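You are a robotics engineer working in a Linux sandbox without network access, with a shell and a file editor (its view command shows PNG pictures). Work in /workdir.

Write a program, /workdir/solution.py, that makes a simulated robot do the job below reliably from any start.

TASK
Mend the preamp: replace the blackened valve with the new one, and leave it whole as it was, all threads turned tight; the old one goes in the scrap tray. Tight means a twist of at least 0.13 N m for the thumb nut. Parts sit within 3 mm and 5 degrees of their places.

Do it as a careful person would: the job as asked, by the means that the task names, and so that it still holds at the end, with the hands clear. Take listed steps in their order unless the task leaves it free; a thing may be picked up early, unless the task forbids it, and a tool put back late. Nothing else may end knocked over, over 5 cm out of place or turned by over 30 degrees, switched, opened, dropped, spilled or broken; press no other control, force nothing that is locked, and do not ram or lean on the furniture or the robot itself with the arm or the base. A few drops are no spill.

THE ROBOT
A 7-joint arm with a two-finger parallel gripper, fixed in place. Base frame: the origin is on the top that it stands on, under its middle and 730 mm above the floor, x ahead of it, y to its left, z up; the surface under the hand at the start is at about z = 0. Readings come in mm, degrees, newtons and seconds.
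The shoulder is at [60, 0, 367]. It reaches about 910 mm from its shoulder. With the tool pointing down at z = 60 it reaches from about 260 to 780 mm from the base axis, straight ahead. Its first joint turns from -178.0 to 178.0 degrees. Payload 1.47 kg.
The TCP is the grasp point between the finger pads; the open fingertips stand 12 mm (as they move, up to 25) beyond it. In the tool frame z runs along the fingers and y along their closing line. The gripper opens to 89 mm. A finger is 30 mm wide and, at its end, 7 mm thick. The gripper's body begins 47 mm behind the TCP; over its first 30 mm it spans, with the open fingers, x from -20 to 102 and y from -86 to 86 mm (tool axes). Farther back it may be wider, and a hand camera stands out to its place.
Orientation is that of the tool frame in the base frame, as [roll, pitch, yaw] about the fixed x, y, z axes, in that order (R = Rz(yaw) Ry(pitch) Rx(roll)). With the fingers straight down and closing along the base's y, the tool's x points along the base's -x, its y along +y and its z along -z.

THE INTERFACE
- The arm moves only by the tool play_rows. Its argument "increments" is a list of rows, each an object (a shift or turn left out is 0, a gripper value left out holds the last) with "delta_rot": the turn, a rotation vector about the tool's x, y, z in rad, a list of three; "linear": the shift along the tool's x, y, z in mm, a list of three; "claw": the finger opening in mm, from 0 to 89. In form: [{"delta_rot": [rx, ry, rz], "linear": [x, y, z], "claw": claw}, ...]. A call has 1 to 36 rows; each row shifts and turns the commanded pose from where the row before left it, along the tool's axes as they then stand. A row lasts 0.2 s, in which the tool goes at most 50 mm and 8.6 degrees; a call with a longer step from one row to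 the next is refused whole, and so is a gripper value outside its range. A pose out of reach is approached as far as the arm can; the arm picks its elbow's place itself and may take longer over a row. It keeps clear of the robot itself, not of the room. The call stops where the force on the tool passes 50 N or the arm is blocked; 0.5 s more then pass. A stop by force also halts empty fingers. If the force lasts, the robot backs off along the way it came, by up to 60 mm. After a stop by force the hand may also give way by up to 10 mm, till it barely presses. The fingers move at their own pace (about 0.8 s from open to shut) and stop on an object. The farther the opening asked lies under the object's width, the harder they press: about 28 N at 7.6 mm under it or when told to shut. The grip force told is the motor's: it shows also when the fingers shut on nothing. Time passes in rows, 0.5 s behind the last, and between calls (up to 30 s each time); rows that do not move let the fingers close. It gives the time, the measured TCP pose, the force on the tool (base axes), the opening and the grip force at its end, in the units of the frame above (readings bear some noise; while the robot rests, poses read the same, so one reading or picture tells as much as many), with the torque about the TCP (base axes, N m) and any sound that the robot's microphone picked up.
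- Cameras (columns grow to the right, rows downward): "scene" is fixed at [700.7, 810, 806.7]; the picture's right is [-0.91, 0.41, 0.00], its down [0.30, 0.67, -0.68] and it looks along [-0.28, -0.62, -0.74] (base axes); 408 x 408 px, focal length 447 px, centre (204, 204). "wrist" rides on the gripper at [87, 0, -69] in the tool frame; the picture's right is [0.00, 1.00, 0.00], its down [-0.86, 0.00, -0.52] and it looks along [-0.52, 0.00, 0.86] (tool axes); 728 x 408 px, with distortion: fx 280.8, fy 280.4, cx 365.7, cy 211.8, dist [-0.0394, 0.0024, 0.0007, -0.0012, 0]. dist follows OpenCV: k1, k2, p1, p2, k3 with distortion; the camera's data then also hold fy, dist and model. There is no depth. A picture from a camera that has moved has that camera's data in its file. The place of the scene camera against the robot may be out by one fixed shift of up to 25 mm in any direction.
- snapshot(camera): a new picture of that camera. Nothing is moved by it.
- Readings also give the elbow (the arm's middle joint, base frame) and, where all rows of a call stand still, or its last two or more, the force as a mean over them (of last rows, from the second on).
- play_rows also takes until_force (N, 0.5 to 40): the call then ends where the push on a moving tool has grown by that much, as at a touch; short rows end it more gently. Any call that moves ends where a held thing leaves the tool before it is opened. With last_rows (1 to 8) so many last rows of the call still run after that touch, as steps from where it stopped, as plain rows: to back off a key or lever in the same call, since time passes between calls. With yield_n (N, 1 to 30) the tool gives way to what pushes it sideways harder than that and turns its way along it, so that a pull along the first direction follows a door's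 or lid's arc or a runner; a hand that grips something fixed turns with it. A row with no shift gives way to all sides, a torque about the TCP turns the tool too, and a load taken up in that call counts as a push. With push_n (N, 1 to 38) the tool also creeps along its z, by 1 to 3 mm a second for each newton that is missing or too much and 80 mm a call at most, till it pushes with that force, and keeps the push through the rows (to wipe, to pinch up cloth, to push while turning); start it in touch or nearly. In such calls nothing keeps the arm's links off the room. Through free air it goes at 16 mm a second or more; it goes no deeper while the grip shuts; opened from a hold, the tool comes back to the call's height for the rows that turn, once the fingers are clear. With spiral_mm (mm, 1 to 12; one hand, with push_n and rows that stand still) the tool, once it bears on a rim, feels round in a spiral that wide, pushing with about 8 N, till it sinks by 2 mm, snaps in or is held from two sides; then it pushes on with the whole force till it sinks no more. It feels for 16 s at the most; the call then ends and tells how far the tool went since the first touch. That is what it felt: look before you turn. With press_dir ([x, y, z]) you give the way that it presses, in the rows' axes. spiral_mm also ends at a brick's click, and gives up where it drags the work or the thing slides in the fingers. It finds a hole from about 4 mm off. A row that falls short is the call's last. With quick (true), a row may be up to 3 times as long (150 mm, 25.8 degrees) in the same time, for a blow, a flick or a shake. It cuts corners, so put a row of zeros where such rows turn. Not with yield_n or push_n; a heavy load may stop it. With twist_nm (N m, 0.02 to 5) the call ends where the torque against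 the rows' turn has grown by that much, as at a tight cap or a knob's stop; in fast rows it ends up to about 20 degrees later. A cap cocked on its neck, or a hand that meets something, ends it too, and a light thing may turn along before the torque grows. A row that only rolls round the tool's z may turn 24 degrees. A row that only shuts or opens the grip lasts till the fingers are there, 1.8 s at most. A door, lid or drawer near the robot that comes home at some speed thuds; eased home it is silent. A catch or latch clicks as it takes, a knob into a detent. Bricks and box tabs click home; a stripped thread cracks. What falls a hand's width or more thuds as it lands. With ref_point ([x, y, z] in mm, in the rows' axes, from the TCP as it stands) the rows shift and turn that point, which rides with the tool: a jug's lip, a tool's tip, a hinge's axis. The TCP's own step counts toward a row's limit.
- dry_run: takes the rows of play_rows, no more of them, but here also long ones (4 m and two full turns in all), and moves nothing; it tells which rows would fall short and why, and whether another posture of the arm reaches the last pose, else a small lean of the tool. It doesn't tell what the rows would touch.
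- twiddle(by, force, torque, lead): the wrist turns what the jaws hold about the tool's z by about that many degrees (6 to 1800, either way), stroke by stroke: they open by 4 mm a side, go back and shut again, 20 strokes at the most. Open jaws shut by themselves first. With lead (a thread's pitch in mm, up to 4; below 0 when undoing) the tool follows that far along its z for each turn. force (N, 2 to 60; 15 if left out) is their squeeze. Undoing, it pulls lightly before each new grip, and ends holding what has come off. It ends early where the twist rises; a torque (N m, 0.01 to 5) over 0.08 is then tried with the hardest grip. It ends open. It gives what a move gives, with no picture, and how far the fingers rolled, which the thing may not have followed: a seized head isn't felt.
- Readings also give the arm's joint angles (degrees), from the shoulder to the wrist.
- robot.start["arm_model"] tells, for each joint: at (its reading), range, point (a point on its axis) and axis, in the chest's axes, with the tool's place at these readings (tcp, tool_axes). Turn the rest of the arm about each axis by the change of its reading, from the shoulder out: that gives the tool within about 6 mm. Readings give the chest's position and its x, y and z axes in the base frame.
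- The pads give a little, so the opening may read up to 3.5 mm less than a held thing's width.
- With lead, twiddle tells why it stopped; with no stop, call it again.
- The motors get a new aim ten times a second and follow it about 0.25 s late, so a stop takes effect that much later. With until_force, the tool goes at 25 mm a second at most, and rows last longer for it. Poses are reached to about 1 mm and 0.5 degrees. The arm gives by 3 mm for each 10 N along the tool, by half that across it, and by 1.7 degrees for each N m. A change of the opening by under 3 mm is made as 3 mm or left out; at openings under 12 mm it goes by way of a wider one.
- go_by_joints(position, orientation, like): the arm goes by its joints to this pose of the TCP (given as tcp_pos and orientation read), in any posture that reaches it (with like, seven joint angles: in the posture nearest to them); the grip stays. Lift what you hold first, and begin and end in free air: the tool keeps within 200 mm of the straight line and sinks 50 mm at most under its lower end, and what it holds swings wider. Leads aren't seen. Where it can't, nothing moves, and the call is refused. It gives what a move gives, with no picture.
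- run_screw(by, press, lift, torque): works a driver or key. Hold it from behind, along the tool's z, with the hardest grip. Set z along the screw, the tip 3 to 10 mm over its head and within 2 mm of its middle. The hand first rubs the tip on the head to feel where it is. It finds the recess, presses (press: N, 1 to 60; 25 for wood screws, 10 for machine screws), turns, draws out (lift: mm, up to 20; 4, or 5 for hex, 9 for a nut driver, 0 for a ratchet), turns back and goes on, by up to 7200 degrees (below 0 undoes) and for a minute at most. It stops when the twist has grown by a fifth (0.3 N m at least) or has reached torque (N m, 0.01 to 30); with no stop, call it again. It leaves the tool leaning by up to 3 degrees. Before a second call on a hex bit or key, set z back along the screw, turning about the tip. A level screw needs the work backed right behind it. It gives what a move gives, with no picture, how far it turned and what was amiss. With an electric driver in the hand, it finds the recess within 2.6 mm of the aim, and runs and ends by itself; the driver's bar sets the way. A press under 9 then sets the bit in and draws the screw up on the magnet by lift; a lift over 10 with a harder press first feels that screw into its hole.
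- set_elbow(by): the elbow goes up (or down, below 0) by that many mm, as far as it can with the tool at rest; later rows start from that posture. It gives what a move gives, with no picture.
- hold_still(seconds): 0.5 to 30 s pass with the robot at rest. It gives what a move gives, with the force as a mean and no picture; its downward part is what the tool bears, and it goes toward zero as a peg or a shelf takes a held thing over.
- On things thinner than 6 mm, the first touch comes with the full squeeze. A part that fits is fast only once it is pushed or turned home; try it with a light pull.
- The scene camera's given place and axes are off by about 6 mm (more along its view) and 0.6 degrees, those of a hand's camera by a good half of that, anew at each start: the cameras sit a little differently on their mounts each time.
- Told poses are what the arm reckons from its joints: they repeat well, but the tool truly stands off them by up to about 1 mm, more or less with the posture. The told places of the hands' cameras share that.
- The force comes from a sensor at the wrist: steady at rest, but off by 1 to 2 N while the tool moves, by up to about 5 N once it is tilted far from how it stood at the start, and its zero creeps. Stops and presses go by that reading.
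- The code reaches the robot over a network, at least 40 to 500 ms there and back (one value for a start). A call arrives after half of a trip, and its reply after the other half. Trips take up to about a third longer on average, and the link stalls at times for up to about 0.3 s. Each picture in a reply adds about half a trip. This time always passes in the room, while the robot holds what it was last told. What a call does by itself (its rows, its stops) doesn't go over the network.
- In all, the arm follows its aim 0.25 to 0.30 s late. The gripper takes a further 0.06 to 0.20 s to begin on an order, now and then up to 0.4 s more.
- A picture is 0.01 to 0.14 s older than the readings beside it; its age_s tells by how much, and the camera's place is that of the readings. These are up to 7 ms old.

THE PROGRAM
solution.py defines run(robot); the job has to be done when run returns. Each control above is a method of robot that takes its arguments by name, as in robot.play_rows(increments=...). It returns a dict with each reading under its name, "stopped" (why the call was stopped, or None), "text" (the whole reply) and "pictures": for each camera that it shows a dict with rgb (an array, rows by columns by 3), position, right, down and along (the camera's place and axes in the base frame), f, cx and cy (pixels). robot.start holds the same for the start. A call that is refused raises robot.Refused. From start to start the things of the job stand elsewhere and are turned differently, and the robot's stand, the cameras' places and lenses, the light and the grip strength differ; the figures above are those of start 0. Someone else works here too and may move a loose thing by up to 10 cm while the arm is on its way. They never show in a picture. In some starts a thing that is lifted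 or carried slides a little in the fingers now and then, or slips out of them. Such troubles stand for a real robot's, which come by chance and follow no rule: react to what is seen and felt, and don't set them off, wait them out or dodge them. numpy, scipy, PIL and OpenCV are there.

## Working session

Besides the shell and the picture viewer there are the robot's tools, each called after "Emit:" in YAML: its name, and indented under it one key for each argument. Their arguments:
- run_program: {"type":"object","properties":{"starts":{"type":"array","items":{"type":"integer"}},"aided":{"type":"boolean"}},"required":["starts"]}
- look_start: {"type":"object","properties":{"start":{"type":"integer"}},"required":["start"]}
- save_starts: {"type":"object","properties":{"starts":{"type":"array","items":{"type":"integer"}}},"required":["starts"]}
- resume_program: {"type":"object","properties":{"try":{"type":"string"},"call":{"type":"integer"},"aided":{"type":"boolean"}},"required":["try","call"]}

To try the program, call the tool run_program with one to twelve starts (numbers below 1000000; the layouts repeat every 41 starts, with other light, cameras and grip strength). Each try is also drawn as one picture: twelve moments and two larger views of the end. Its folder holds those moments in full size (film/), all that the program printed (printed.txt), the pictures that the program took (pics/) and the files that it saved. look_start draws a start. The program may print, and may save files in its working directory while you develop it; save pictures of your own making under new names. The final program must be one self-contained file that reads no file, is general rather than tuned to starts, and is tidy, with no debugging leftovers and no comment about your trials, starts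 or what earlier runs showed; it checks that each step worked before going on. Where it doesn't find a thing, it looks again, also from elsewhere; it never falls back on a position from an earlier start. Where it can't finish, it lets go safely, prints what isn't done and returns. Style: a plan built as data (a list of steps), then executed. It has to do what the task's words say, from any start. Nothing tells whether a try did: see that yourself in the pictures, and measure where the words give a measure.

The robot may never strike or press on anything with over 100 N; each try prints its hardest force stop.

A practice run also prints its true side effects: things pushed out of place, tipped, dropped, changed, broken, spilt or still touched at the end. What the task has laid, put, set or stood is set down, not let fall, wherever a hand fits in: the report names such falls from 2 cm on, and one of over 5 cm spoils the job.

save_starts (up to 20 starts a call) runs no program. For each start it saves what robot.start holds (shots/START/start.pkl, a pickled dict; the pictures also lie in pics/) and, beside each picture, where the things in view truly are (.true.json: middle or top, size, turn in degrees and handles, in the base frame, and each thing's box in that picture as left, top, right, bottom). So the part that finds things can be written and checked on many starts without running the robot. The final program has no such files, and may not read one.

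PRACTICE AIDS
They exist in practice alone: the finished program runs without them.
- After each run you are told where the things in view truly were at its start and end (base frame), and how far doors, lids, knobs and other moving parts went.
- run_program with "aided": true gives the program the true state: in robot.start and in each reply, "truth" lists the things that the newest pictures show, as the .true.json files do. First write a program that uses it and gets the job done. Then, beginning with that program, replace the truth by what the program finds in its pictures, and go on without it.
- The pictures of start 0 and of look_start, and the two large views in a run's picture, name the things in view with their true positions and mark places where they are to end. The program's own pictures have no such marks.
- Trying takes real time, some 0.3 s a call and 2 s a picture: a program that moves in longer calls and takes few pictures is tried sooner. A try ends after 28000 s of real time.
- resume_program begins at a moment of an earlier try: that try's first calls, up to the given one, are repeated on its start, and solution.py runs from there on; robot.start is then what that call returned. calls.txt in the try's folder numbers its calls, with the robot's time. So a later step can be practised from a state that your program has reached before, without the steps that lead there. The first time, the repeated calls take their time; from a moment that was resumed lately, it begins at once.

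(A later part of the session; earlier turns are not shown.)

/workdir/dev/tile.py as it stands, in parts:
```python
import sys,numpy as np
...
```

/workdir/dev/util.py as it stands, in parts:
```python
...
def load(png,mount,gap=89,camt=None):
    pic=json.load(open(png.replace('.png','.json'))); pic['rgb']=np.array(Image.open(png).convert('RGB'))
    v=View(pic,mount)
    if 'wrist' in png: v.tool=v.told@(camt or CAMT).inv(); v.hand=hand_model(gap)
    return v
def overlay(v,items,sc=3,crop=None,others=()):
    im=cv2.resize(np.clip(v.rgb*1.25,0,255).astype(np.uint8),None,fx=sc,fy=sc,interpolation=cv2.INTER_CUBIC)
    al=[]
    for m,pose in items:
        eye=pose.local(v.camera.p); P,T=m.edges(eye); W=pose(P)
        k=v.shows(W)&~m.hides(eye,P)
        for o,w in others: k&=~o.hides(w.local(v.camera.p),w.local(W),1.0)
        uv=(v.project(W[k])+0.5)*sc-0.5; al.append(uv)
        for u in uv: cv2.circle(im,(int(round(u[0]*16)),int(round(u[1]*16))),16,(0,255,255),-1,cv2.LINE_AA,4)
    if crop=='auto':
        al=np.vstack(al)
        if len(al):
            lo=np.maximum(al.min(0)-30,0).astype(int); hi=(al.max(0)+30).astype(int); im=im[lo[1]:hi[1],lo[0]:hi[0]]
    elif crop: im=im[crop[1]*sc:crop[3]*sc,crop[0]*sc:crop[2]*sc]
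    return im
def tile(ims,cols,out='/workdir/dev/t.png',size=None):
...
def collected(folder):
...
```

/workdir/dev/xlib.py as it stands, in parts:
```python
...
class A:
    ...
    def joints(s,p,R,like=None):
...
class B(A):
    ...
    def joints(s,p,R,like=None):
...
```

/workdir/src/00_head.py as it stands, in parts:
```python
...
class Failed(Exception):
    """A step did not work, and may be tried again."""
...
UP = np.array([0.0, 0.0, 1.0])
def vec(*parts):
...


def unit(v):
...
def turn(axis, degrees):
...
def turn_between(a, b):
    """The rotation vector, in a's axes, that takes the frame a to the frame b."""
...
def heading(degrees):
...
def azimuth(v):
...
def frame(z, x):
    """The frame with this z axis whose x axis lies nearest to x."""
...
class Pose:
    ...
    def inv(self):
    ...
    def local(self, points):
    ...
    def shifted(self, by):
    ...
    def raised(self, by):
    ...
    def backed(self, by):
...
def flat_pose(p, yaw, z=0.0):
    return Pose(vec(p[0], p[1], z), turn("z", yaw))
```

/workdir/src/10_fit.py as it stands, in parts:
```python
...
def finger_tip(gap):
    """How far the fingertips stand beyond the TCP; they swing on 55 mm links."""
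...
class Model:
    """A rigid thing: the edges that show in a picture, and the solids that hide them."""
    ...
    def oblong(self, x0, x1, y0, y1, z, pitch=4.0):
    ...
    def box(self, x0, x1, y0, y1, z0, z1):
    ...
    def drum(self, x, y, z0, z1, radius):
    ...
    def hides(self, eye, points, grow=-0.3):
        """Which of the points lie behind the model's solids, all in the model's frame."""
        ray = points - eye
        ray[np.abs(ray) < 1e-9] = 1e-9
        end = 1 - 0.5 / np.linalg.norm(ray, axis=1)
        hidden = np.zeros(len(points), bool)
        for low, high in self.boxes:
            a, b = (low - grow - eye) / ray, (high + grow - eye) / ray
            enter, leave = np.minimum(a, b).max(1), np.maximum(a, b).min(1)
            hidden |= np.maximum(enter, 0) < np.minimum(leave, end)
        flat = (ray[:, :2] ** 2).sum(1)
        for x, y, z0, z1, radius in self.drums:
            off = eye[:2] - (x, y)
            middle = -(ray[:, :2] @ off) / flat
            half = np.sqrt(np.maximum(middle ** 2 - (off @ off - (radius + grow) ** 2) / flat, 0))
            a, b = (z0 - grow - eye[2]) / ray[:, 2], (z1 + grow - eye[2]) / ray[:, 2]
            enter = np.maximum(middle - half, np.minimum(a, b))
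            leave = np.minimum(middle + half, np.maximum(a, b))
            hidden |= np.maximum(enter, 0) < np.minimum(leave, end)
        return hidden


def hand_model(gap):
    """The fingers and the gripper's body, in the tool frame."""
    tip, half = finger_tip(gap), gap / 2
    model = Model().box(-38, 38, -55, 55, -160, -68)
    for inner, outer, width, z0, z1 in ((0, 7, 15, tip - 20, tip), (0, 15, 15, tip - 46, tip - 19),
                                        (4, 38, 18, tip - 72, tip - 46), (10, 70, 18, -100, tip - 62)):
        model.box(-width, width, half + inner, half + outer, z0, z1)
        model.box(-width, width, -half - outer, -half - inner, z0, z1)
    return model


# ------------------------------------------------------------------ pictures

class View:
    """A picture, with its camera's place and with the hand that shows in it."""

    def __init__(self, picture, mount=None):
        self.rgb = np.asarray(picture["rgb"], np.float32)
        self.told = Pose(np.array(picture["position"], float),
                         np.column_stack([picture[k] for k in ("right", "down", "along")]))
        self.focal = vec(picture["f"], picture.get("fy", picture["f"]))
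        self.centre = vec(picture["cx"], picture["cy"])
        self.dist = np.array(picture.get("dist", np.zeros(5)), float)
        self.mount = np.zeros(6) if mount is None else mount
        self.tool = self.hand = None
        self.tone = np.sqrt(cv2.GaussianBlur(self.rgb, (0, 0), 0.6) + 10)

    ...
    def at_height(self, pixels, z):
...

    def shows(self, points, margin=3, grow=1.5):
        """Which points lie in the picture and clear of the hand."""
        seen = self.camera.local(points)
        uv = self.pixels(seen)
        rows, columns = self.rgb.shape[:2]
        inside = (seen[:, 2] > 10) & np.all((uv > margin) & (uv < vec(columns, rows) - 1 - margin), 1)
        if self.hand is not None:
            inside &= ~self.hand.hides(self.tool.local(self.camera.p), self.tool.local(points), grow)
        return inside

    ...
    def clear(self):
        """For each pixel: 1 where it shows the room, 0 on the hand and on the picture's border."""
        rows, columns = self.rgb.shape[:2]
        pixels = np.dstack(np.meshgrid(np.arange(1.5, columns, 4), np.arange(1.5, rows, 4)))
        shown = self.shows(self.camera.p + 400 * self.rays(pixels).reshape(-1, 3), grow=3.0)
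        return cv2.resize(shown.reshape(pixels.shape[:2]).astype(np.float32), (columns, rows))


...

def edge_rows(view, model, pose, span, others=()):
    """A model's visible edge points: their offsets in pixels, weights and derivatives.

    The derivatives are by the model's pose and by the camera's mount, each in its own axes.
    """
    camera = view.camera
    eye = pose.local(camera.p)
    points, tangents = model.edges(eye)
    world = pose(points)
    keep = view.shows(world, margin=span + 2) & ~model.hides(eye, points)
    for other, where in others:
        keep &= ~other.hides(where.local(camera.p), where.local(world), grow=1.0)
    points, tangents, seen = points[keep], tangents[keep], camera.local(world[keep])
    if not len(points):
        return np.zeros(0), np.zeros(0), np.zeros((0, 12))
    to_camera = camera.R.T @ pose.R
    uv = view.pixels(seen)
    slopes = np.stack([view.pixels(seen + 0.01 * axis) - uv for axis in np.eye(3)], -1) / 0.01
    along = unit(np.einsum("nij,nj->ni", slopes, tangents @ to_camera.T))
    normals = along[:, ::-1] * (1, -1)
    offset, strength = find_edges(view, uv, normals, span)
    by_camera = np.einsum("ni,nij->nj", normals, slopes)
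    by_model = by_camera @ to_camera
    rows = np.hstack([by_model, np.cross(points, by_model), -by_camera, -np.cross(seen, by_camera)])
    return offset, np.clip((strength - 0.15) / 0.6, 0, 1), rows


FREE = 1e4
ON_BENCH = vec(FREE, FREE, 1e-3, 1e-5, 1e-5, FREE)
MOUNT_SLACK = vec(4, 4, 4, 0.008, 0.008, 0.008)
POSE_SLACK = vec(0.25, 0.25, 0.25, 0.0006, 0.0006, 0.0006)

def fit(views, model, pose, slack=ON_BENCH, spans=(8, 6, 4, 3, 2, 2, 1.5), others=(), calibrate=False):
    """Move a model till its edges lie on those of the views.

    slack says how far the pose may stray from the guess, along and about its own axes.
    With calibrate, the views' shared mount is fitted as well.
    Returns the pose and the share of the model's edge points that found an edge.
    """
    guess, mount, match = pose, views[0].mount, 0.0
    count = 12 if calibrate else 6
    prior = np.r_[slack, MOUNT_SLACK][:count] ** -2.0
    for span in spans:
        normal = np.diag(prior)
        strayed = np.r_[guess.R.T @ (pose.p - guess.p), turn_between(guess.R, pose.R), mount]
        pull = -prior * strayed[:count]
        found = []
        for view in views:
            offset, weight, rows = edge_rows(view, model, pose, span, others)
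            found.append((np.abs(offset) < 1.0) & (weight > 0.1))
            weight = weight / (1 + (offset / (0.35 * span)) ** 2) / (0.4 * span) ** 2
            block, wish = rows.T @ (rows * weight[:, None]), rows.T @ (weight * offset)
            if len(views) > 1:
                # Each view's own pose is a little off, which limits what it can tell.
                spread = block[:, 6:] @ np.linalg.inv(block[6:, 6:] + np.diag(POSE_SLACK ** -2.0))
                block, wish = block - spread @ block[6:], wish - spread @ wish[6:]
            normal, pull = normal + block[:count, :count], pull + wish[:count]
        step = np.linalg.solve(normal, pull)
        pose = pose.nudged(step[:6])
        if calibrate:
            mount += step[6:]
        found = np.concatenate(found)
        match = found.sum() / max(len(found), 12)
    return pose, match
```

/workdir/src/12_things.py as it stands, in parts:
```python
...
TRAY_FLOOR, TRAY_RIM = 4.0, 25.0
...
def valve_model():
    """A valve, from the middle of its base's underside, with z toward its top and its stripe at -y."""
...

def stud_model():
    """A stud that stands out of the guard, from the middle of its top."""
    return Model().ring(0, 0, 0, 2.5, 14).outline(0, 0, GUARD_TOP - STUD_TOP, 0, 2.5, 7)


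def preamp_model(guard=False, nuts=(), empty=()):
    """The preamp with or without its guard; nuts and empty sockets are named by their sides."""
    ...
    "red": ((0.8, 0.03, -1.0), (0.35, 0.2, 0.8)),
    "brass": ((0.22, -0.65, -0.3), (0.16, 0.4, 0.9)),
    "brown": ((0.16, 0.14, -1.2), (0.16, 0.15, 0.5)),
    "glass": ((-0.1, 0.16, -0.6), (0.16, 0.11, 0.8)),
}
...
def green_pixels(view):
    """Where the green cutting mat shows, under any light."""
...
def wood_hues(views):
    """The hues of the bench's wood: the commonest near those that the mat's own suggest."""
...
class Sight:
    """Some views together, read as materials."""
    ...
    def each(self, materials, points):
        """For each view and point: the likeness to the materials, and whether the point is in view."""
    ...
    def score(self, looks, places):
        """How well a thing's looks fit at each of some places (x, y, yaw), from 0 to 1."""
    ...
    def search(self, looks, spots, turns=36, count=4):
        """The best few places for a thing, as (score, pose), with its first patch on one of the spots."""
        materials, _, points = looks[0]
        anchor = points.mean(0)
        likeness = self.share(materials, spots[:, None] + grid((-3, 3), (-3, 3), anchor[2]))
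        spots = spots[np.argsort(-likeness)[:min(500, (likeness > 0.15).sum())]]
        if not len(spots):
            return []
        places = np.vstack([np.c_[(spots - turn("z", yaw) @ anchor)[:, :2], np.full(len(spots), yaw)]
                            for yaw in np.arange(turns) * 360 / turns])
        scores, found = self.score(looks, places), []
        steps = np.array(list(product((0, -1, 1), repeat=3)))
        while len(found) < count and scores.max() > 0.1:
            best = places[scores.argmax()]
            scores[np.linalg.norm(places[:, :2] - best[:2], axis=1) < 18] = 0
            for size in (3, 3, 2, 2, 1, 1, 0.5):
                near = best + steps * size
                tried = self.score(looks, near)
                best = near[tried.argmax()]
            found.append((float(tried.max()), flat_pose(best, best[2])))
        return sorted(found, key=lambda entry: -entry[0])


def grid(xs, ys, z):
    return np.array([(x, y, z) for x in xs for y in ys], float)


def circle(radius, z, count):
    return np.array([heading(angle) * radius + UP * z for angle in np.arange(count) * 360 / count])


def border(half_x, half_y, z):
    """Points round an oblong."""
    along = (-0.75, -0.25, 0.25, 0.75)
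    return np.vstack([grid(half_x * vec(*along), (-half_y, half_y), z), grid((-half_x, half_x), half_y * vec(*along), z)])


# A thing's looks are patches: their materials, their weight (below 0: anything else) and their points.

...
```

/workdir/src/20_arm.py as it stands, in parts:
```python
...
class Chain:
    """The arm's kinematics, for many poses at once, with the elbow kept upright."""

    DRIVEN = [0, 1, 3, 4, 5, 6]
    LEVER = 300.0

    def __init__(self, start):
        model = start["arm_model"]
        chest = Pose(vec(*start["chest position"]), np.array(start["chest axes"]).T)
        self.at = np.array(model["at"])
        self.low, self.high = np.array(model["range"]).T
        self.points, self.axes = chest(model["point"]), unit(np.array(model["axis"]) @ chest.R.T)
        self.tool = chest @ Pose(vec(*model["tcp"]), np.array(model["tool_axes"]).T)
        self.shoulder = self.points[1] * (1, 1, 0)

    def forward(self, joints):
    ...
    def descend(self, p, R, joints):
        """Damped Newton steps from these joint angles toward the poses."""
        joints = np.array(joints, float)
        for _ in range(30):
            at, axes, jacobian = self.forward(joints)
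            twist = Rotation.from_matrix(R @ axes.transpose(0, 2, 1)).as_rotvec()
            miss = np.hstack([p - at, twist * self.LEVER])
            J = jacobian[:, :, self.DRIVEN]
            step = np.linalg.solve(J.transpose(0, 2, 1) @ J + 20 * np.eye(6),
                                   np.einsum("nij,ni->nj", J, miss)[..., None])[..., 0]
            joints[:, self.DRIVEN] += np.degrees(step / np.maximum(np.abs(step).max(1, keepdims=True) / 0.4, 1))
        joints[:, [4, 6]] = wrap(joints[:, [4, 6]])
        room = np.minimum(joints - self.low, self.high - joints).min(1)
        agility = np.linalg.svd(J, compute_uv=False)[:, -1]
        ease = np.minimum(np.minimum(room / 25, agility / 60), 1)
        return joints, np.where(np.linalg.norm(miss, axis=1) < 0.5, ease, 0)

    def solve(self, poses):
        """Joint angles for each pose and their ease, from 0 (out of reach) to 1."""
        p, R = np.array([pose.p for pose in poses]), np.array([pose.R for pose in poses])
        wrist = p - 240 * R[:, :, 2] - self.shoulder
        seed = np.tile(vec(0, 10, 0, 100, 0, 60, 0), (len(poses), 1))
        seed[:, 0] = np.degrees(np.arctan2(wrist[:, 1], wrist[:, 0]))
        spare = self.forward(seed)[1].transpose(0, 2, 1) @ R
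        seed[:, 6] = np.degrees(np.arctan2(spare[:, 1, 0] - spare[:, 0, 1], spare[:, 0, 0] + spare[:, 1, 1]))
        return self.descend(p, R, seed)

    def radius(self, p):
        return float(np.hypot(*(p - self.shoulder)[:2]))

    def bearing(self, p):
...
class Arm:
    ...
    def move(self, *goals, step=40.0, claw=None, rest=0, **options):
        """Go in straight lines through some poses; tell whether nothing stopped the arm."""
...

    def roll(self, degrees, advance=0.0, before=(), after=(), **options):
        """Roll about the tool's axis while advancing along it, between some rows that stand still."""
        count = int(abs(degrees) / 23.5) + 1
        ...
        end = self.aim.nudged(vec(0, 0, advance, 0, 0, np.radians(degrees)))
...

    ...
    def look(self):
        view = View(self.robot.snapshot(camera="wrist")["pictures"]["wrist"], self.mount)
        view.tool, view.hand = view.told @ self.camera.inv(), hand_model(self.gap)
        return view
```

```bash
cd /workdir && python - <<'E'
import re
p='src/10_fit.py'; s=open(p).read()
s=s.replace('''        self.tool = self.hand = None
''','''        self.tool, self.blinds = None, []
''')
s=s.replace('''    """A picture, with its camera's place and with the hand that shows in it."""''','''    """A picture, with its camera's place and its blinds: the models and poses of what is in its way."""''')
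s=s.replace('''    def shows(self, points, margin=3, grow=1.5):
        """Which points lie in the picture and clear of the hand."""
        seen = self.camera.local(points)
''','''    def shows(self, points, margin=3, grow=1.5, owner=None):
        """Which points lie in the picture and clear of the blinds, other than the model that owns them."""
        camera = self.camera
        seen = camera.local(points)
''')
s=s.replace('''        if self.hand is not None:
            inside &= ~self.hand.hides(self.tool.local(self.camera.p), self.tool.local(points), grow)
''','''        for model, pose in self.blinds:
            if model is not owner:
                inside &= ~model.hides(pose.local(camera.p), pose.local(points), grow)
''')
s=s.replace("0 on the hand and on the picture's border","0 on the blinds and on the picture's border")
s=s.replace("def edge_rows(view, model, pose, span, others=()):","def edge_rows(view, model, pose, span):")
s=s.replace('''    keep = view.shows(world, margin=span + 2) & ~model.hides(eye, points)
    for other, where in others:
        keep &= ~other.hides(where.local(camera.p), where.local(world), grow=1.0)
''','''    keep = view.shows(world, margin=span + 2, owner=model) & ~model.hides(eye, points)
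''')
s=s.replace(" others=(), calibrate=False):"," calibrate=False):").replace("edge_rows(view, model, pose, span, others)","edge_rows(view, model, pose, span)")
s=s.replace('''        return hidden


def hand_model''','''        return hidden

    def distance(self, points):
        """How far each point, in the model's frame, lies from the nearest solid."""
        gaps = [np.linalg.norm(np.maximum(np.maximum(low - points, points - high), 0), axis=-1)
                for low, high in self.boxes]
        for x, y, z0, z1, radius in self.drums:
            across = np.hypot(points[..., 0] - x, points[..., 1] - y) - radius
            along = np.maximum(z0 - points[..., 2], points[..., 2] - z1)
            gaps.append(np.hypot(np.maximum(across, 0), np.maximum(along, 0)))
        return np.min(gaps, 0)

    def skin(self, pitch):
        """Points over the solids, to feel for obstacles with."""
        def spread(low, high):
            return np.linspace(low, high, int(np.ceil((high - low) / pitch)) + 1)

        points = []
        for low, high in self.boxes:
            lattice = np.array(list(product(*map(spread, low, high))))
            points.append(lattice[((lattice == low) | (lattice == high)).any(1)])
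        for x, y, z0, z1, radius in self.drums:
            points += [circle(radius, z, max(int(2 * np.pi * radius / pitch), 8)) + (x, y, 0) for z in spread(z0, z1)]
        return np.vstack(points)


def hand_model''')
s=s.replace('''        model.box(-width, width, -half - outer, -half - inner, z0, z1)
    return model
''','''        model.box(-width, width, -half - outer, -half - inner, z0, z1)
    return model


def hand_skin(gap):
    """Points over the fingers, the gripper, its camera and the wrist, in the tool frame."""
    tip, half = finger_tip(gap), gap / 2
    fingers = Model()
    body = (Model().box(-38, 38, -62, 62, -160, -68).box(78, 132, -20, 20, -110, -62)
            .box(-60, -33, -25, 25, -135, -98).drum(0, 0, -320, -160, 60))
    for side in (-1, 1):
        fingers.box(-15, 15, *sorted(side * (half + vec(0, 7))), tip - 20, tip)
        fingers.box(-15, 15, *sorted(side * (half + vec(15, 15))), tip - 46, tip - 19)
        fingers.box(-20, 20, *sorted(side * (half + vec(15, 42))), tip - 46, tip - 46)
        body.box(-20, 20, *sorted(side * (half + vec(42, 42))), -77, tip - 46)
    return np.vstack([fingers.skin(10), body.skin(32)])
''')
open(p,'w').write(s)

p='src/12_things.py'; s=open(p).read()
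s=s.replace('''def grid(xs, ys, z):
    return np.array([(x, y, z) for x in xs for y in ys], float)


def circle(radius, z, count):
    return np.array([heading(angle) * radius + UP * z for angle in np.arange(count) * 360 / count])


def border(half_x, half_y, z):
    """Points round an oblong."""
    along = (-0.75, -0.25, 0.25, 0.75)
    return np.vstack([grid(half_x * vec(*along), (-half_y, half_y), z), grid((-half_x, half_x), half_y * vec(*along), z)])


''','')
s=s.replace('''    "brass": ((0.22, -0.65, -0.3), (0.16, 0.4, 0.9)),
    "brown": ((0.16, 0.14, -1.2), (0.16, 0.15, 0.5)),
    "glass": ((-0.1, 0.16, -0.6), (0.16, 0.11, 0.8)),''','''    "brass": ((0.1, -0.7, -0.1), (0.2, 0.35, 1.0)),
    "brown": ((0.13, 0.1, -1.2), (0.15, 0.13, 0.55)),
    "glass": ((-0.1, 0.14, -0.6), (0.16, 0.12, 0.8)),''')
s=s.replace('''            scores[np.linalg.norm(places[:, :2] - best[:2], axis=1) < 18] = 0
            for size in (3, 3, 2, 2, 1, 1, 0.5):
                near = best + steps * size
                tried = self.score(looks, near)
                best = near[tried.argmax()]
''','''            scores[scores.argmax()] = 0
            for size in (3, 3, 2, 2, 1, 1, 0.5):
                near = best + steps * size
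                tried = self.score(looks, near)
                best = near[tried.argmax()]
            scores[np.linalg.norm(places[:, :2] - best[:2], axis=1) < 30] = 0
''')
s=s.replace('''def stud_model():''','''def tray_model():
    """The scrap tray, from the middle of its underside."""
    model = Model().oblong(-45, 45, -67.5, 67.5, TRAY_RIM, 6).box(-42, 42, -64, 64, 0, TRAY_FLOOR - 2)
    for side in (-1, 1):
        model.box(*sorted(side * vec(41, 46)), -68, 68, 0, TRAY_RIM)
        model.box(-46, 46, *sorted(side * vec(63, 68)), 0, TRAY_RIM)
    return model


def stud_model():''')
open(p,'w').write(s)

p='src/00_head.py'; s=open(p).read()
s=s.replace('''    return Pose(vec(p[0], p[1], z), turn("z", yaw))
''','''    return Pose(vec(p[0], p[1], z), turn("z", yaw))


def grid(xs, ys, z):
    x, y = np.meshgrid(xs, ys, indexing="ij")
    return np.column_stack([x.ravel(), y.ravel(), np.full(x.size, float(z))])


def circle(radius, z, count):
    return np.array([heading(angle) * radius + UP * z for angle in np.arange(count) * 360 / count])


def border(half_x, half_y, z):
    """Points round an oblong."""
    along = vec(-0.75, -0.25, 0.25, 0.75)
    return np.vstack([grid(half_x * along, (-half_y, half_y), z), grid((-half_x, half_x), half_y * along, z)])
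''')
open(p,'w').write(s)

p='dev/util.py'; s=open(p).read()
s=s.replace("v.hand=hand_model(gap)","v.blinds=[(hand_model(gap),v.tool)]").replace("k=v.shows(W)&","k=v.shows(W,owner=m)&")
open(p,'w').write(s)
E
cat > src/14_ground.py <<'E'
# ------------------------------------------------------------------ the bench

class Ground:
    """A map of the bench: where it is bare, and how high whatever else stands on it may be."""

    CELL, SIZE = 5.0, 440
    LEVELS = (0, 25, 55, 80, 110, 140, 170, 200, 235, 275)

    def __init__(self, sight, things):
        axis = (np.arange(self.SIZE) - self.SIZE / 2) * self.CELL
        self.cells = grid(axis, axis, 0)
        like = {name: self.mapped(sight.each((name,), self.cells)[0] > 0.4).any(0)
                for name in ("wood", "mat", "cloth", "beech", "paper")}
        seen = self.mapped(sight.each(("wood",), self.cells)[1] > 0.5)
        hidden = self.mapped(np.array([self.hidden(view, things) for view in sight.views]))
        bare = like["wood"] | like["mat"] | like["cloth"]
        clutter = ndimage.binary_opening(~bare & ((seen & ~hidden).any(0) | ~seen.any(0)), np.ones((3, 3)))
        bulky = ndimage.binary_opening(clutter & ~like["beech"], np.ones((6, 6)))
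        heights = np.where(bulky, 55.0, 25.0 * clutter)

        # Leaflets lean back from the far edges of the mat and the cloth.
        mat, cloth = (self.largest(like[name]) for name in ("mat", "cloth"))
        paper = ndimage.binary_closing(ndimage.binary_opening(like["paper"] & bulky, np.ones((3, 3))), iterations=6)
        labels, _ = ndimage.label(paper)
        from_mats = self.distances(mat | cloth)
        leaflets = np.isin(labels, labels[paper & (from_mats < 40)])
        heights = np.maximum(heights, ndimage.binary_fill_holes(leaflets) * np.minimum(1.45 * from_mats, 270))
        stand = (np.abs(self.cells[:, 0] + 12) < 190) & (np.abs(self.cells[:, 1]) < 178)
        self.heights = np.maximum(heights, 110 * self.mapped(stand))
        self.gaps = np.array([self.distances(self.heights > level) for level in self.LEVELS[:-1]])

        # The floor looks like the bench, so only what lies between things on the bench is trusted.
        corners = np.vstack([np.argwhere(mat), self.index(np.array([np.zeros(3)] + [pose.p for _, pose in things]))])
        trusted = cv2.fillConvexPoly(np.zeros(mat.shape, np.uint8), cv2.convexHull(corners[:, ::-1].astype(np.int32)), 1)
        free = ndimage.binary_closing(like["wood"] | like["mat"], np.ones((3, 3))) & (self.heights == 0)
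        self.room = self.distances(~(free & (trusted > 0)))

    def mapped(self, values):
        return values.reshape(*values.shape[:-1], self.SIZE, self.SIZE)

    def index(self, points):
        return np.clip(np.round(points[..., :2] / self.CELL + self.SIZE / 2).astype(int), 0, self.SIZE - 1)

    def distances(self, region):
        """For each cell, how far it lies from a region."""
        return cv2.distanceTransform((~region).astype(np.uint8), cv2.DIST_L2, 5).clip(0, 1e3) * self.CELL

    def hidden(self, view, things):
        """Which cells the view can't see for the things."""
        hidden = np.zeros(len(self.cells), bool)
        for model, pose in things:
            near = np.linalg.norm(self.cells - pose.p, axis=1) < 350
            hidden[near] |= model.hides(pose.local(view.camera.p), pose.local(self.cells[near]), grow=10)
        return hidden

    @staticmethod
    def largest(region):
        """The largest piece of a region, with its thin lines filled in."""
        solid = ndimage.binary_closing(ndimage.binary_opening(region, np.ones((3, 3))), iterations=2)
        labels, count = ndimage.label(solid)
        return labels == 1 + np.bincount(labels.ravel(), minlength=count + 2)[1:].argmax()

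    def distance(self, points):
        """How far each point lies from whatever stands on the bench."""
        row, column = np.moveaxis(self.index(points), -1, 0)
        return np.min([np.hypot(gaps[row, column], np.maximum(points[..., 2] - top, 0))
                       for gaps, top in zip(self.gaps, self.LEVELS[1:])], 0)

    def room_at(self, points):
        """How far the bare bench stretches round each point."""
        row, column = np.moveaxis(self.index(points), -1, 0)
        return self.room[row, column]


E
cat > dev/g1.py <<'E'
from util import *
import time
ims=[]
for i in range(12):
    V,T,m=collected(f'/workdir/runs/019_start{i}'); vs=V['survey']; t0=time.time()
    m[:]=pickle.load(open('mounts.pkl','rb'))[i]
    vs=vs[-4:-1]
    w=wood_hues(vs); S=Sight(vs,w)
    sp=T['spare']; a=heading(sp.yaw-75)
    things=[(preamp_model(True,(-1,1)),T['preamp']),(tray_model(),T['scrap tray']),(valve_model(),Pose(sp.p-25*a+UP*15,frame(a,UP)))]
    G=Ground(S,things); print(i,time.time()-t0,len(hand_skin(40)))
    im=np.zeros((440,440,3),np.uint8); im[...,0]=np.clip(G.heights*0.8+(G.heights>0)*40,0,255); im[...,1]=np.clip(G.room*3+(G.room>0)*50,0,255); im[...,2]=(G.heights==25)*255
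    for mo,p in things:
        d=G.mapped(mo.distance(p.local(G.cells+UP*10))); im[d<=0]=255
    ims.append(cv2.resize(im[::-1,::-1][10:250,60:380],None,fx=1.2,fy=1.2,interpolation=cv2.INTER_NEAREST))
tile(ims,4)
E
cd dev && python g1.py
```

```text
0 0.7422635555267334 316
1 0.6031591892242432 316
2 0.606001615524292 316
3 0.5939788818359375 316
4 0.606410026550293 316
5 0.6354575157165527 316
6 0.8226306438446045 316
7 0.5554733276367188 316
8 0.5537962913513184 316
9 0.63667893409729 316
10 0.637037992477417 316
11 0.6377172470092773 316
```

View /workdir/dev/t.png

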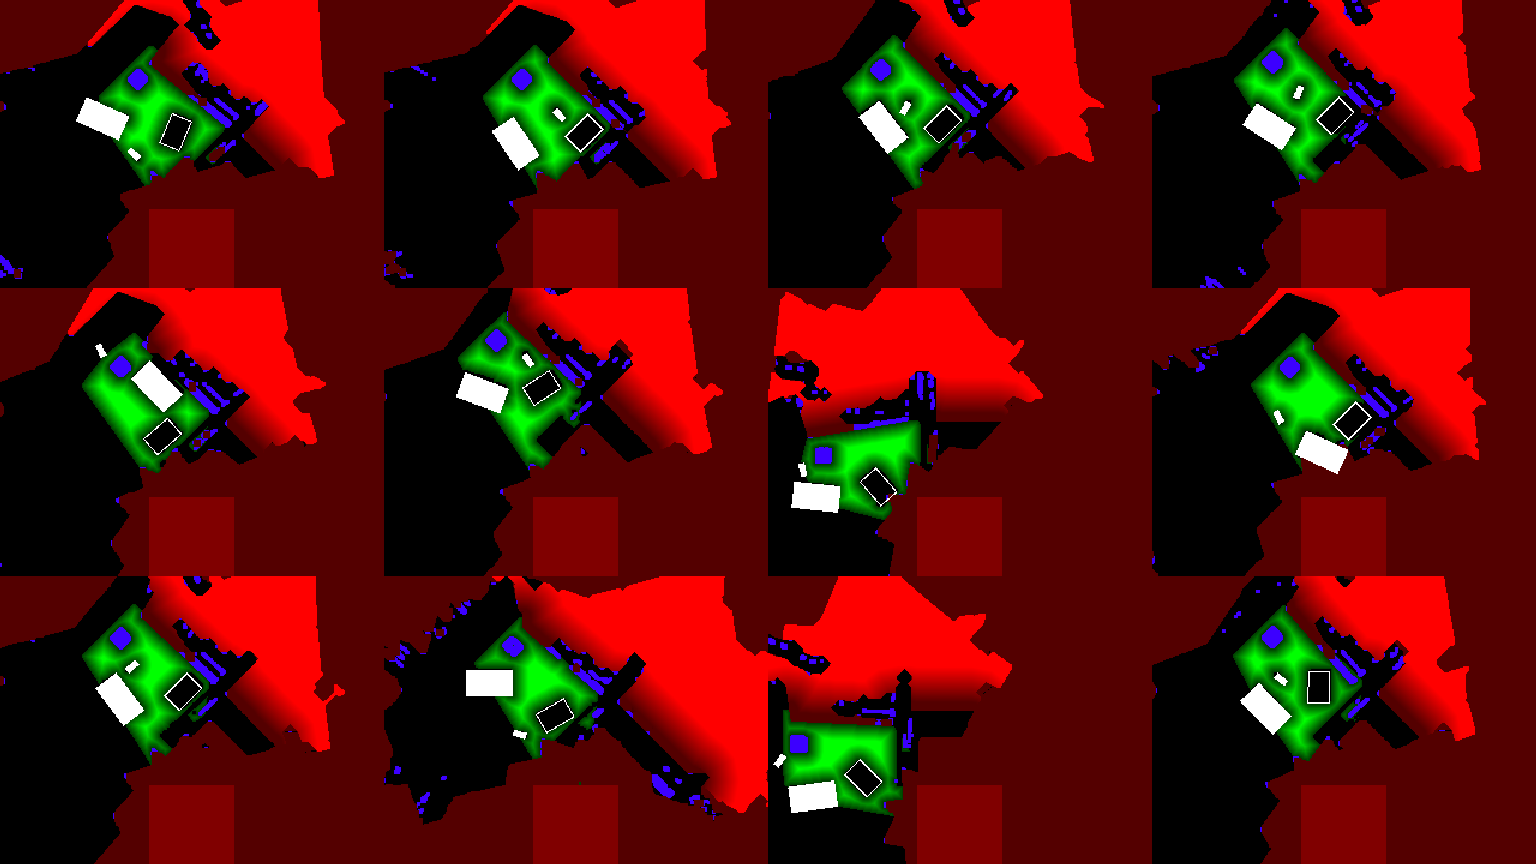

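```bash
cd /workdir && cat > src/14_ground.py <<'E'
# ------------------------------------------------------------------ the bench

class Ground:
    """A map of the bench: where it is bare, and how high whatever else stands on it may be."""

    CELL, SIZE = 5.0, 440
    LEVELS = (0, 25, 55, 80, 110, 140, 170, 200, 235, 275)

    def __init__(self, sight, things):
        axis = (np.arange(self.SIZE) - self.SIZE / 2) * self.CELL
        self.cells = grid(axis, axis, 0)
        like = {name: self.mapped(sight.each((name,), self.cells)[0] > 0.4).any(0)
                for name in ("wood", "mat", "cloth", "beech", "paper")}
        seen = self.mapped(sight.each(("wood",), self.cells)[1] > 0.5)
        hidden = self.mapped(np.array([self.hidden(view, things) for view in sight.views]))
        bare = like["wood"] | like["mat"] | like["cloth"]
        clutter = ndimage.binary_opening(~bare & ((seen & ~hidden).any(0) | ~seen.any(0)), np.ones((3, 3)))
        bulky = ndimage.binary_opening(clutter & ~like["beech"], np.ones((6, 6)))
        stand = self.mapped((np.abs(self.cells[:, 0] + 12) < 190) & (np.abs(self.cells[:, 1]) < 178))
        self.heights = np.max([25.0 * clutter, 55.0 * bulky, 110.0 * stand], 0)

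        # Leaflets lean back from a side of the mat.  The floor looks like the bench's wood,
        # so the bench is only taken to reach as far out from a side as things stand on it.
        mat = self.cells[self.largest(like["mat"]).ravel()]
        middle, (length, width), angle = cv2.minAreaRect(mat[:, :2].astype(np.float32))
        feet = np.vstack([mat] + [pose(model.skin(60)) for model, pose in things])
        self.on_bench = np.ones_like(bare)
        for quarter, (ahead, aside) in enumerate([(length, width), (width, length)] * 2):
            side = flat_pose(middle, angle + 90 * quarter) @ Pose(vec(ahead / 2, 0, 0))
            beyond, along, _ = self.mapped(side.local(self.cells).T)
            behind = (beyond > 0) & (np.abs(along) < aside / 2 + 15)
            self.on_bench &= beyond < side.local(feet)[:, 0].max() + 20
            if (like["paper"] & clutter)[behind & (beyond < 300)].mean() > 0.25:
                slope = np.clip(1.45 * beyond + 10, 0, 270)
                self.heights = np.maximum(self.heights, (behind | clutter) * slope)
        self.gaps = np.array([self.distances(self.heights > level) for level in self.LEVELS[:-1]])
        surface = ndimage.binary_closing(like["wood"] | like["mat"], np.ones((3, 3)))
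        self.room = self.distances(~(surface & self.on_bench & (self.heights == 0)))

    def mapped(self, values):
        return values.reshape(*values.shape[:-1], self.SIZE, self.SIZE)

    def index(self, points):
        index = np.round(points[..., :2] / self.CELL + self.SIZE / 2).astype(int).clip(0, self.SIZE - 1)
        return index[..., 0], index[..., 1]

    def distances(self, region):
        """For each cell, how far it lies from a region."""
        return cv2.distanceTransform((~region).astype(np.uint8), cv2.DIST_L2, 5).clip(0, 1e3) * self.CELL

    def hidden(self, view, things):
        """Which cells the view can't see for the things."""
        hidden = np.zeros(len(self.cells), bool)
        for model, pose in things:
            near = np.linalg.norm(self.cells - pose.p, axis=1) < 350
            hidden[near] |= model.hides(pose.local(view.camera.p), pose.local(self.cells[near]), grow=10)
        return hidden

    @staticmethod
    def largest(region):
        """The largest piece of a region, with its thin lines filled in."""
        solid = ndimage.binary_closing(ndimage.binary_opening(region, np.ones((3, 3))), iterations=2)
        labels, count = ndimage.label(solid)
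        if not count:
            raise Failed("the mat is not to be seen")
        return labels == 1 + np.bincount(labels.ravel())[1:].argmax()

    def distance(self, points):
        """How far each point lies from whatever stands on the bench."""
        index = self.index(points)
        return np.min([np.hypot(gaps[index], np.maximum(points[..., 2] - top, 0))
                       for gaps, top in zip(self.gaps, self.LEVELS[1:])], 0)

    def room_at(self, points):
        """How far the bare bench stretches round each point."""
        return self.room[self.index(points)]


E
cd dev && python g1.py >/dev/null
```

```text
(no output)
```

View /workdir/dev/t.png

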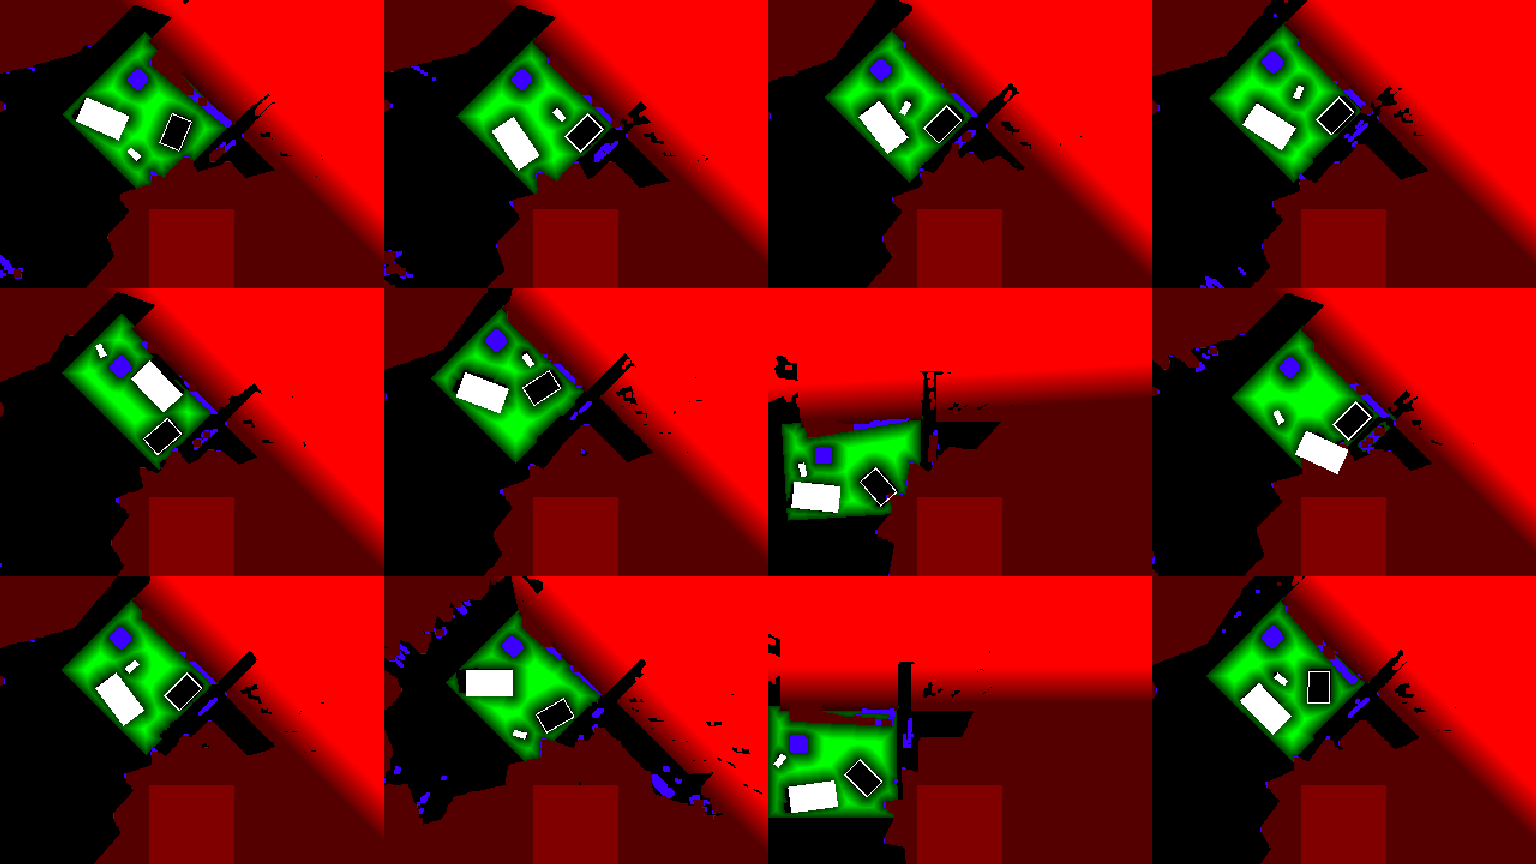

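```bash
cd /workdir && python - <<'E'
p='src/14_ground.py'; s=open(p).read()
s=s.replace('''            behind = (beyond > 0) & (np.abs(along) < aside / 2 + 15)
            self.on_bench &= beyond < side.local(feet)[:, 0].max() + 20
            if (like["paper"] & clutter)[behind & (beyond < 300)].mean() > 0.25:
                slope = np.clip(1.45 * beyond + 10, 0, 270)
                self.heights = np.maximum(self.heights, (behind | clutter) * slope)
''','''            abreast = np.abs(along) < aside / 2 + 15
            self.on_bench &= beyond < side.local(feet)[:, 0].max() + 20
            if (like["paper"] & clutter)[abreast & (np.abs(beyond - 150) < 150)].mean() > 0.25:
                foot = min((d for d in range(-80, 0, 5) if clutter[abreast & (np.abs(beyond - d) < 5)].mean() > 0.45),
                           default=0)
                slope = np.clip(1.45 * (beyond - foot) + 10, 0, 270)
                self.heights = np.maximum(self.heights, (abreast | clutter) * slope)
''')
open(p,'w').write(s)

p='src/10_fit.py'; s=open(p).read()
s=s.replace('''def fit(views, model, pose, slack=ON_BENCH, spans=(8, 6, 4, 3, 2, 2, 1.5), calibrate=False):''','''def fit(views, model, pose, slack=ON_BENCH, spans=(5, 4, 3, 2, 2, 1.5), axes=None, calibrate=False):''')
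s=s.replace('''    slack says how far the pose may stray from the guess, along and about its own axes.
''','''    slack says how far the pose may stray from the guess, along and about some axes (by default its own).
''')
s=s.replace('''    prior = np.r_[slack, MOUNT_SLACK][:count] ** -2.0
    for span in spans:
        normal = np.diag(prior)
        strayed = np.r_[guess.R.T @ (pose.p - guess.p), turn_between(guess.R, pose.R), mount]
        pull = -prior * strayed[:count]
''','''    spread = np.eye(12)
    if axes is not None:
        spread[:3, :3] = spread[3:6, 3:6] = guess.R.T @ axes
    prior = (spread * np.r_[slack, MOUNT_SLACK] ** -2.0 @ spread.T)[:count, :count]
    for span in spans:
        strayed = np.r_[guess.R.T @ (pose.p - guess.p), turn_between(guess.R, pose.R), mount]
        normal, pull = prior, -prior @ strayed[:count]
''')
s=s.replace('''                spread = block[:, 6:] @ np.linalg.inv(block[6:, 6:] + np.diag(POSE_SLACK ** -2.0))
                block, wish = block - spread @ block[6:], wish - spread @ wish[6:]
''','''                lost = block[:, 6:] @ np.linalg.inv(block[6:, 6:] + np.diag(POSE_SLACK ** -2.0))
                block, wish = block - lost @ block[6:], wish - lost @ wish[6:]
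''')
s=s.replace('''MOUNT_SLACK = vec''','''NEAR_BENCH = vec(FREE, FREE, 1.0, 0.002, 0.002, FREE)
ROUND_ON_BENCH = vec(FREE, FREE, 0.3, 1e-5, 1e-5, 1e-5)
IN_JAWS = vec(3, 0.5, 2, 0.003, 0.04, 0.004)
MOUNT_SLACK = vec''')
open(p,'w').write(s)

p='src/20_arm.py'; s=open(p).read()
s=s.replace('''        ease = np.minimum(np.minimum(room / 25, agility / 60), 1)
''','''        ease = np.min([room / 25, agility / 60, (joints[:, 1] + 60) / 30], 0).clip(0, 1)
''')
s=s.replace('''        self.shoulder = self.points[1] * (1, 1, 0)
''','''        self.shoulder, self.foot = self.points[1], self.points[1] * (1, 1, 0)
''')
s=s.replace("wrist = p - 240 * R[:, :, 2] - self.shoulder","wrist = p - self.WRIST * R[:, :, 2] - self.shoulder")
s=s.replace('''    LEVER = 300.0
''','''    LEVER, WRIST, EASY_REACH = 300.0, 240.0, 700.0
''')
s=s.replace('''    def radius(self, p):
        return float(np.hypot(*(p - self.shoulder)[:2]))
''','''    def overhead(self, pose, height):
        """The pose raised to a height, and drawn in as far as that needs."""
        pose = pose.raised(max(height - pose.p[2], 0))
        wrist = pose.backed(self.WRIST).p - self.shoulder
        excess = np.hypot(*wrist[:2]) - np.sqrt(max(self.EASY_REACH ** 2 - wrist[2] ** 2, 0))
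        return pose.shifted(-heading(azimuth(wrist)) * max(excess, 0))

    def radius(self, p):
        return np.linalg.norm((p - self.shoulder)[..., :2], axis=-1)
''')
s=s.replace('''    def roll(self''','''    def touch(self, goal, force=3.0, step=2.0):
        """Go gently toward a pose; tell whether something was met on the way."""
        start, way = self.aim, unit(goal.p - self.aim.p)
        if self.move(goal, step=step, until_force=force):
            return False
        self.aim = Pose(start.p + way * ((self.pose.p - start.p) @ way), goal.R)
        return True

    def roll(self''')
s=s.replace('''        view.tool, view.hand = view.told @ self.camera.inv(), hand_model(self.gap)
''','''        view.tool = view.told @ self.camera.inv()
        view.blinds.append((hand_model(self.gap), view.tool))
''')
open(p,'w').write(s)
E
cat > dev/s1.py <<'E'
from util import *
for i in range(41):
    S=pickle.load(open(f'/workdir/shots/{i}/start.pkl','rb')); v=View(S['pictures']['scene']); C=Chain(S)
    g=green_pixels(v); r,c=np.nonzero(g); P=v.at_height(np.c_[c,r],0.); P=P[C.radius(P)<950]
    T=[t for t in json.load(open(f'/workdir/shots/{i}/pics/000_scene.true.json'))['things']]
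    b=[C.bearing(vec(*t.get('centre',t.get('top')))) for t in T]
    m=np.median(P,0) if len(P) else np.zeros(3)
    print(i,len(r),len(P),int(C.bearing(m)),int(C.radius(m)),'things',int(min(b)),int(max(b)),'hand',int(C.bearing(vec(*S['tcp_pos']))),end=' | ' if i%3<2 else '\n')
E
cd dev && python s1.py; ls ../runs/01[3-7]_start0/pics | head -60 | tr '\n' ' '
```

```text
0 15774 15774 15 588 things 8 41 hand 66 | 1 18740 18740 15 594 things -50 34 hand -5 | 2 15401 15401 20 657 things 0 36 hand 35
3 17071 17071 18 635 things 4 38 hand 63 | 4 20722 20722 25 588 things -45 27 hand -27 | 5 21323 21313 20 707 things 0 39 hand 34
6 14816 14816 49 473 things 64 80 hand 70 | 7 15122 15122 15 593 things -50 31 hand -15 | 8 8891 8891 17 694 things 4 34 hand 79
9 15061 15061 15 629 things -32 40 hand 13 | 10 18744 18744 62 612 things 11 86 hand 71 | 11 3981 3981 16 670 things -22 39 hand 2
12 12352 12352 22 647 things 18 45 hand 86 | 13 17707 17707 -21 624 things -92 -9 hand -71 | 14 12896 12896 16 646 things -39 38 hand 0
15 14642 14454 27 748 things -28 42 hand 3 | 16 14677 14677 17 637 things -64 34 hand -24 | 17 16544 16544 22 635 things 4 35 hand 62
18 12621 12511 22 666 things -34 47 hand -6 | 19 9396 9396 19 556 things -5 40 hand 46 | 20 15597 15131 21 737 things -5 38 hand 13
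21 7160 7160 64 602 things 48 88 hand 82 | 22 8717 8717 18 578 things -17 41 hand 17 | 23 17837 17837 20 691 things 4 30 hand 51
24 13896 13896 13 631 things 10 41 hand 61 | 25 11258 11258 19 520 things 21 53 hand 71 | 26 19775 19775 23 501 things -7 40 hand 47
27 34300 34300 22 544 things -51 41 hand -19 | 28 12854 12854 22 558 things -29 50 hand 16 | 29 18664 18584 26 752 things -48 38 hand -1
30 13512 13512 16 561 things -43 28 hand 11 | 31 16386 16386 -30 583 things -56 -11 hand -24 | 32 5684 5684 23 672 things -7 44 hand 49
33 20755 20755 20 666 things 4 31 hand 49 | 34 10364 10364 21 527 things -7 50 hand 28 | 35 12826 12826 71 637 things 64 94 hand 106
36 13519 13516 21 563 things -33 42 hand 8 | 37 12751 12652 21 728 things 7 38 hand 78 | 38 22006 22006 15 602 things -32 43 hand -1
39 12297 11949 23 777 things 10 38 hand 41 | 40 31258 31258 23 563 things -29 19 hand 18 | ../runs/013_start0/pics: 135_wrist.json 135_wrist.png 163_wrist.json 163_wrist.png 169_wrist.json 169_wrist.png 171_wrist.json 171_wrist.png 179_wrist.json 179_wrist.png  ../runs/014_start0/pics: 135_wrist.json 135_wrist.png 175_wrist.json 175_wrist.png 194_wrist.json 194_wrist.png  ../runs/015_start0/pics: 135_wrist.json 135_wrist.png 139_wrist.json 139_wrist.png 146_wrist.json 146_wrist.png 152_wrist.json 152_wrist.png 166_wrist.json 166_wrist.png 173_wrist.json 173_wrist.png 183_wrist.json 183_wrist.png  ../runs/016_start0/pics: 195_wrist.json 195_wrist.png 221_wrist.json 221_wrist.png  ../runs/017_start0/pics: 195_wrist.json 195_wrist.png 197_wrist.json 197_wrist.png 200_wrist.json 200_wrist.png 202_wrist.json 202_wrist.png 205_wrist.json 205_wrist.png 
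```

```bash
cd /workdir && python dev/tile.py dev/t.png 4 1.25 crop=215,20,515,300 runs/015_start0/pics/*wrist.png runs/017_start0/pics/{197,200,202,205}_wrist.png runs/014_start0/pics/175_wrist.png
```

```text
(no output)
```

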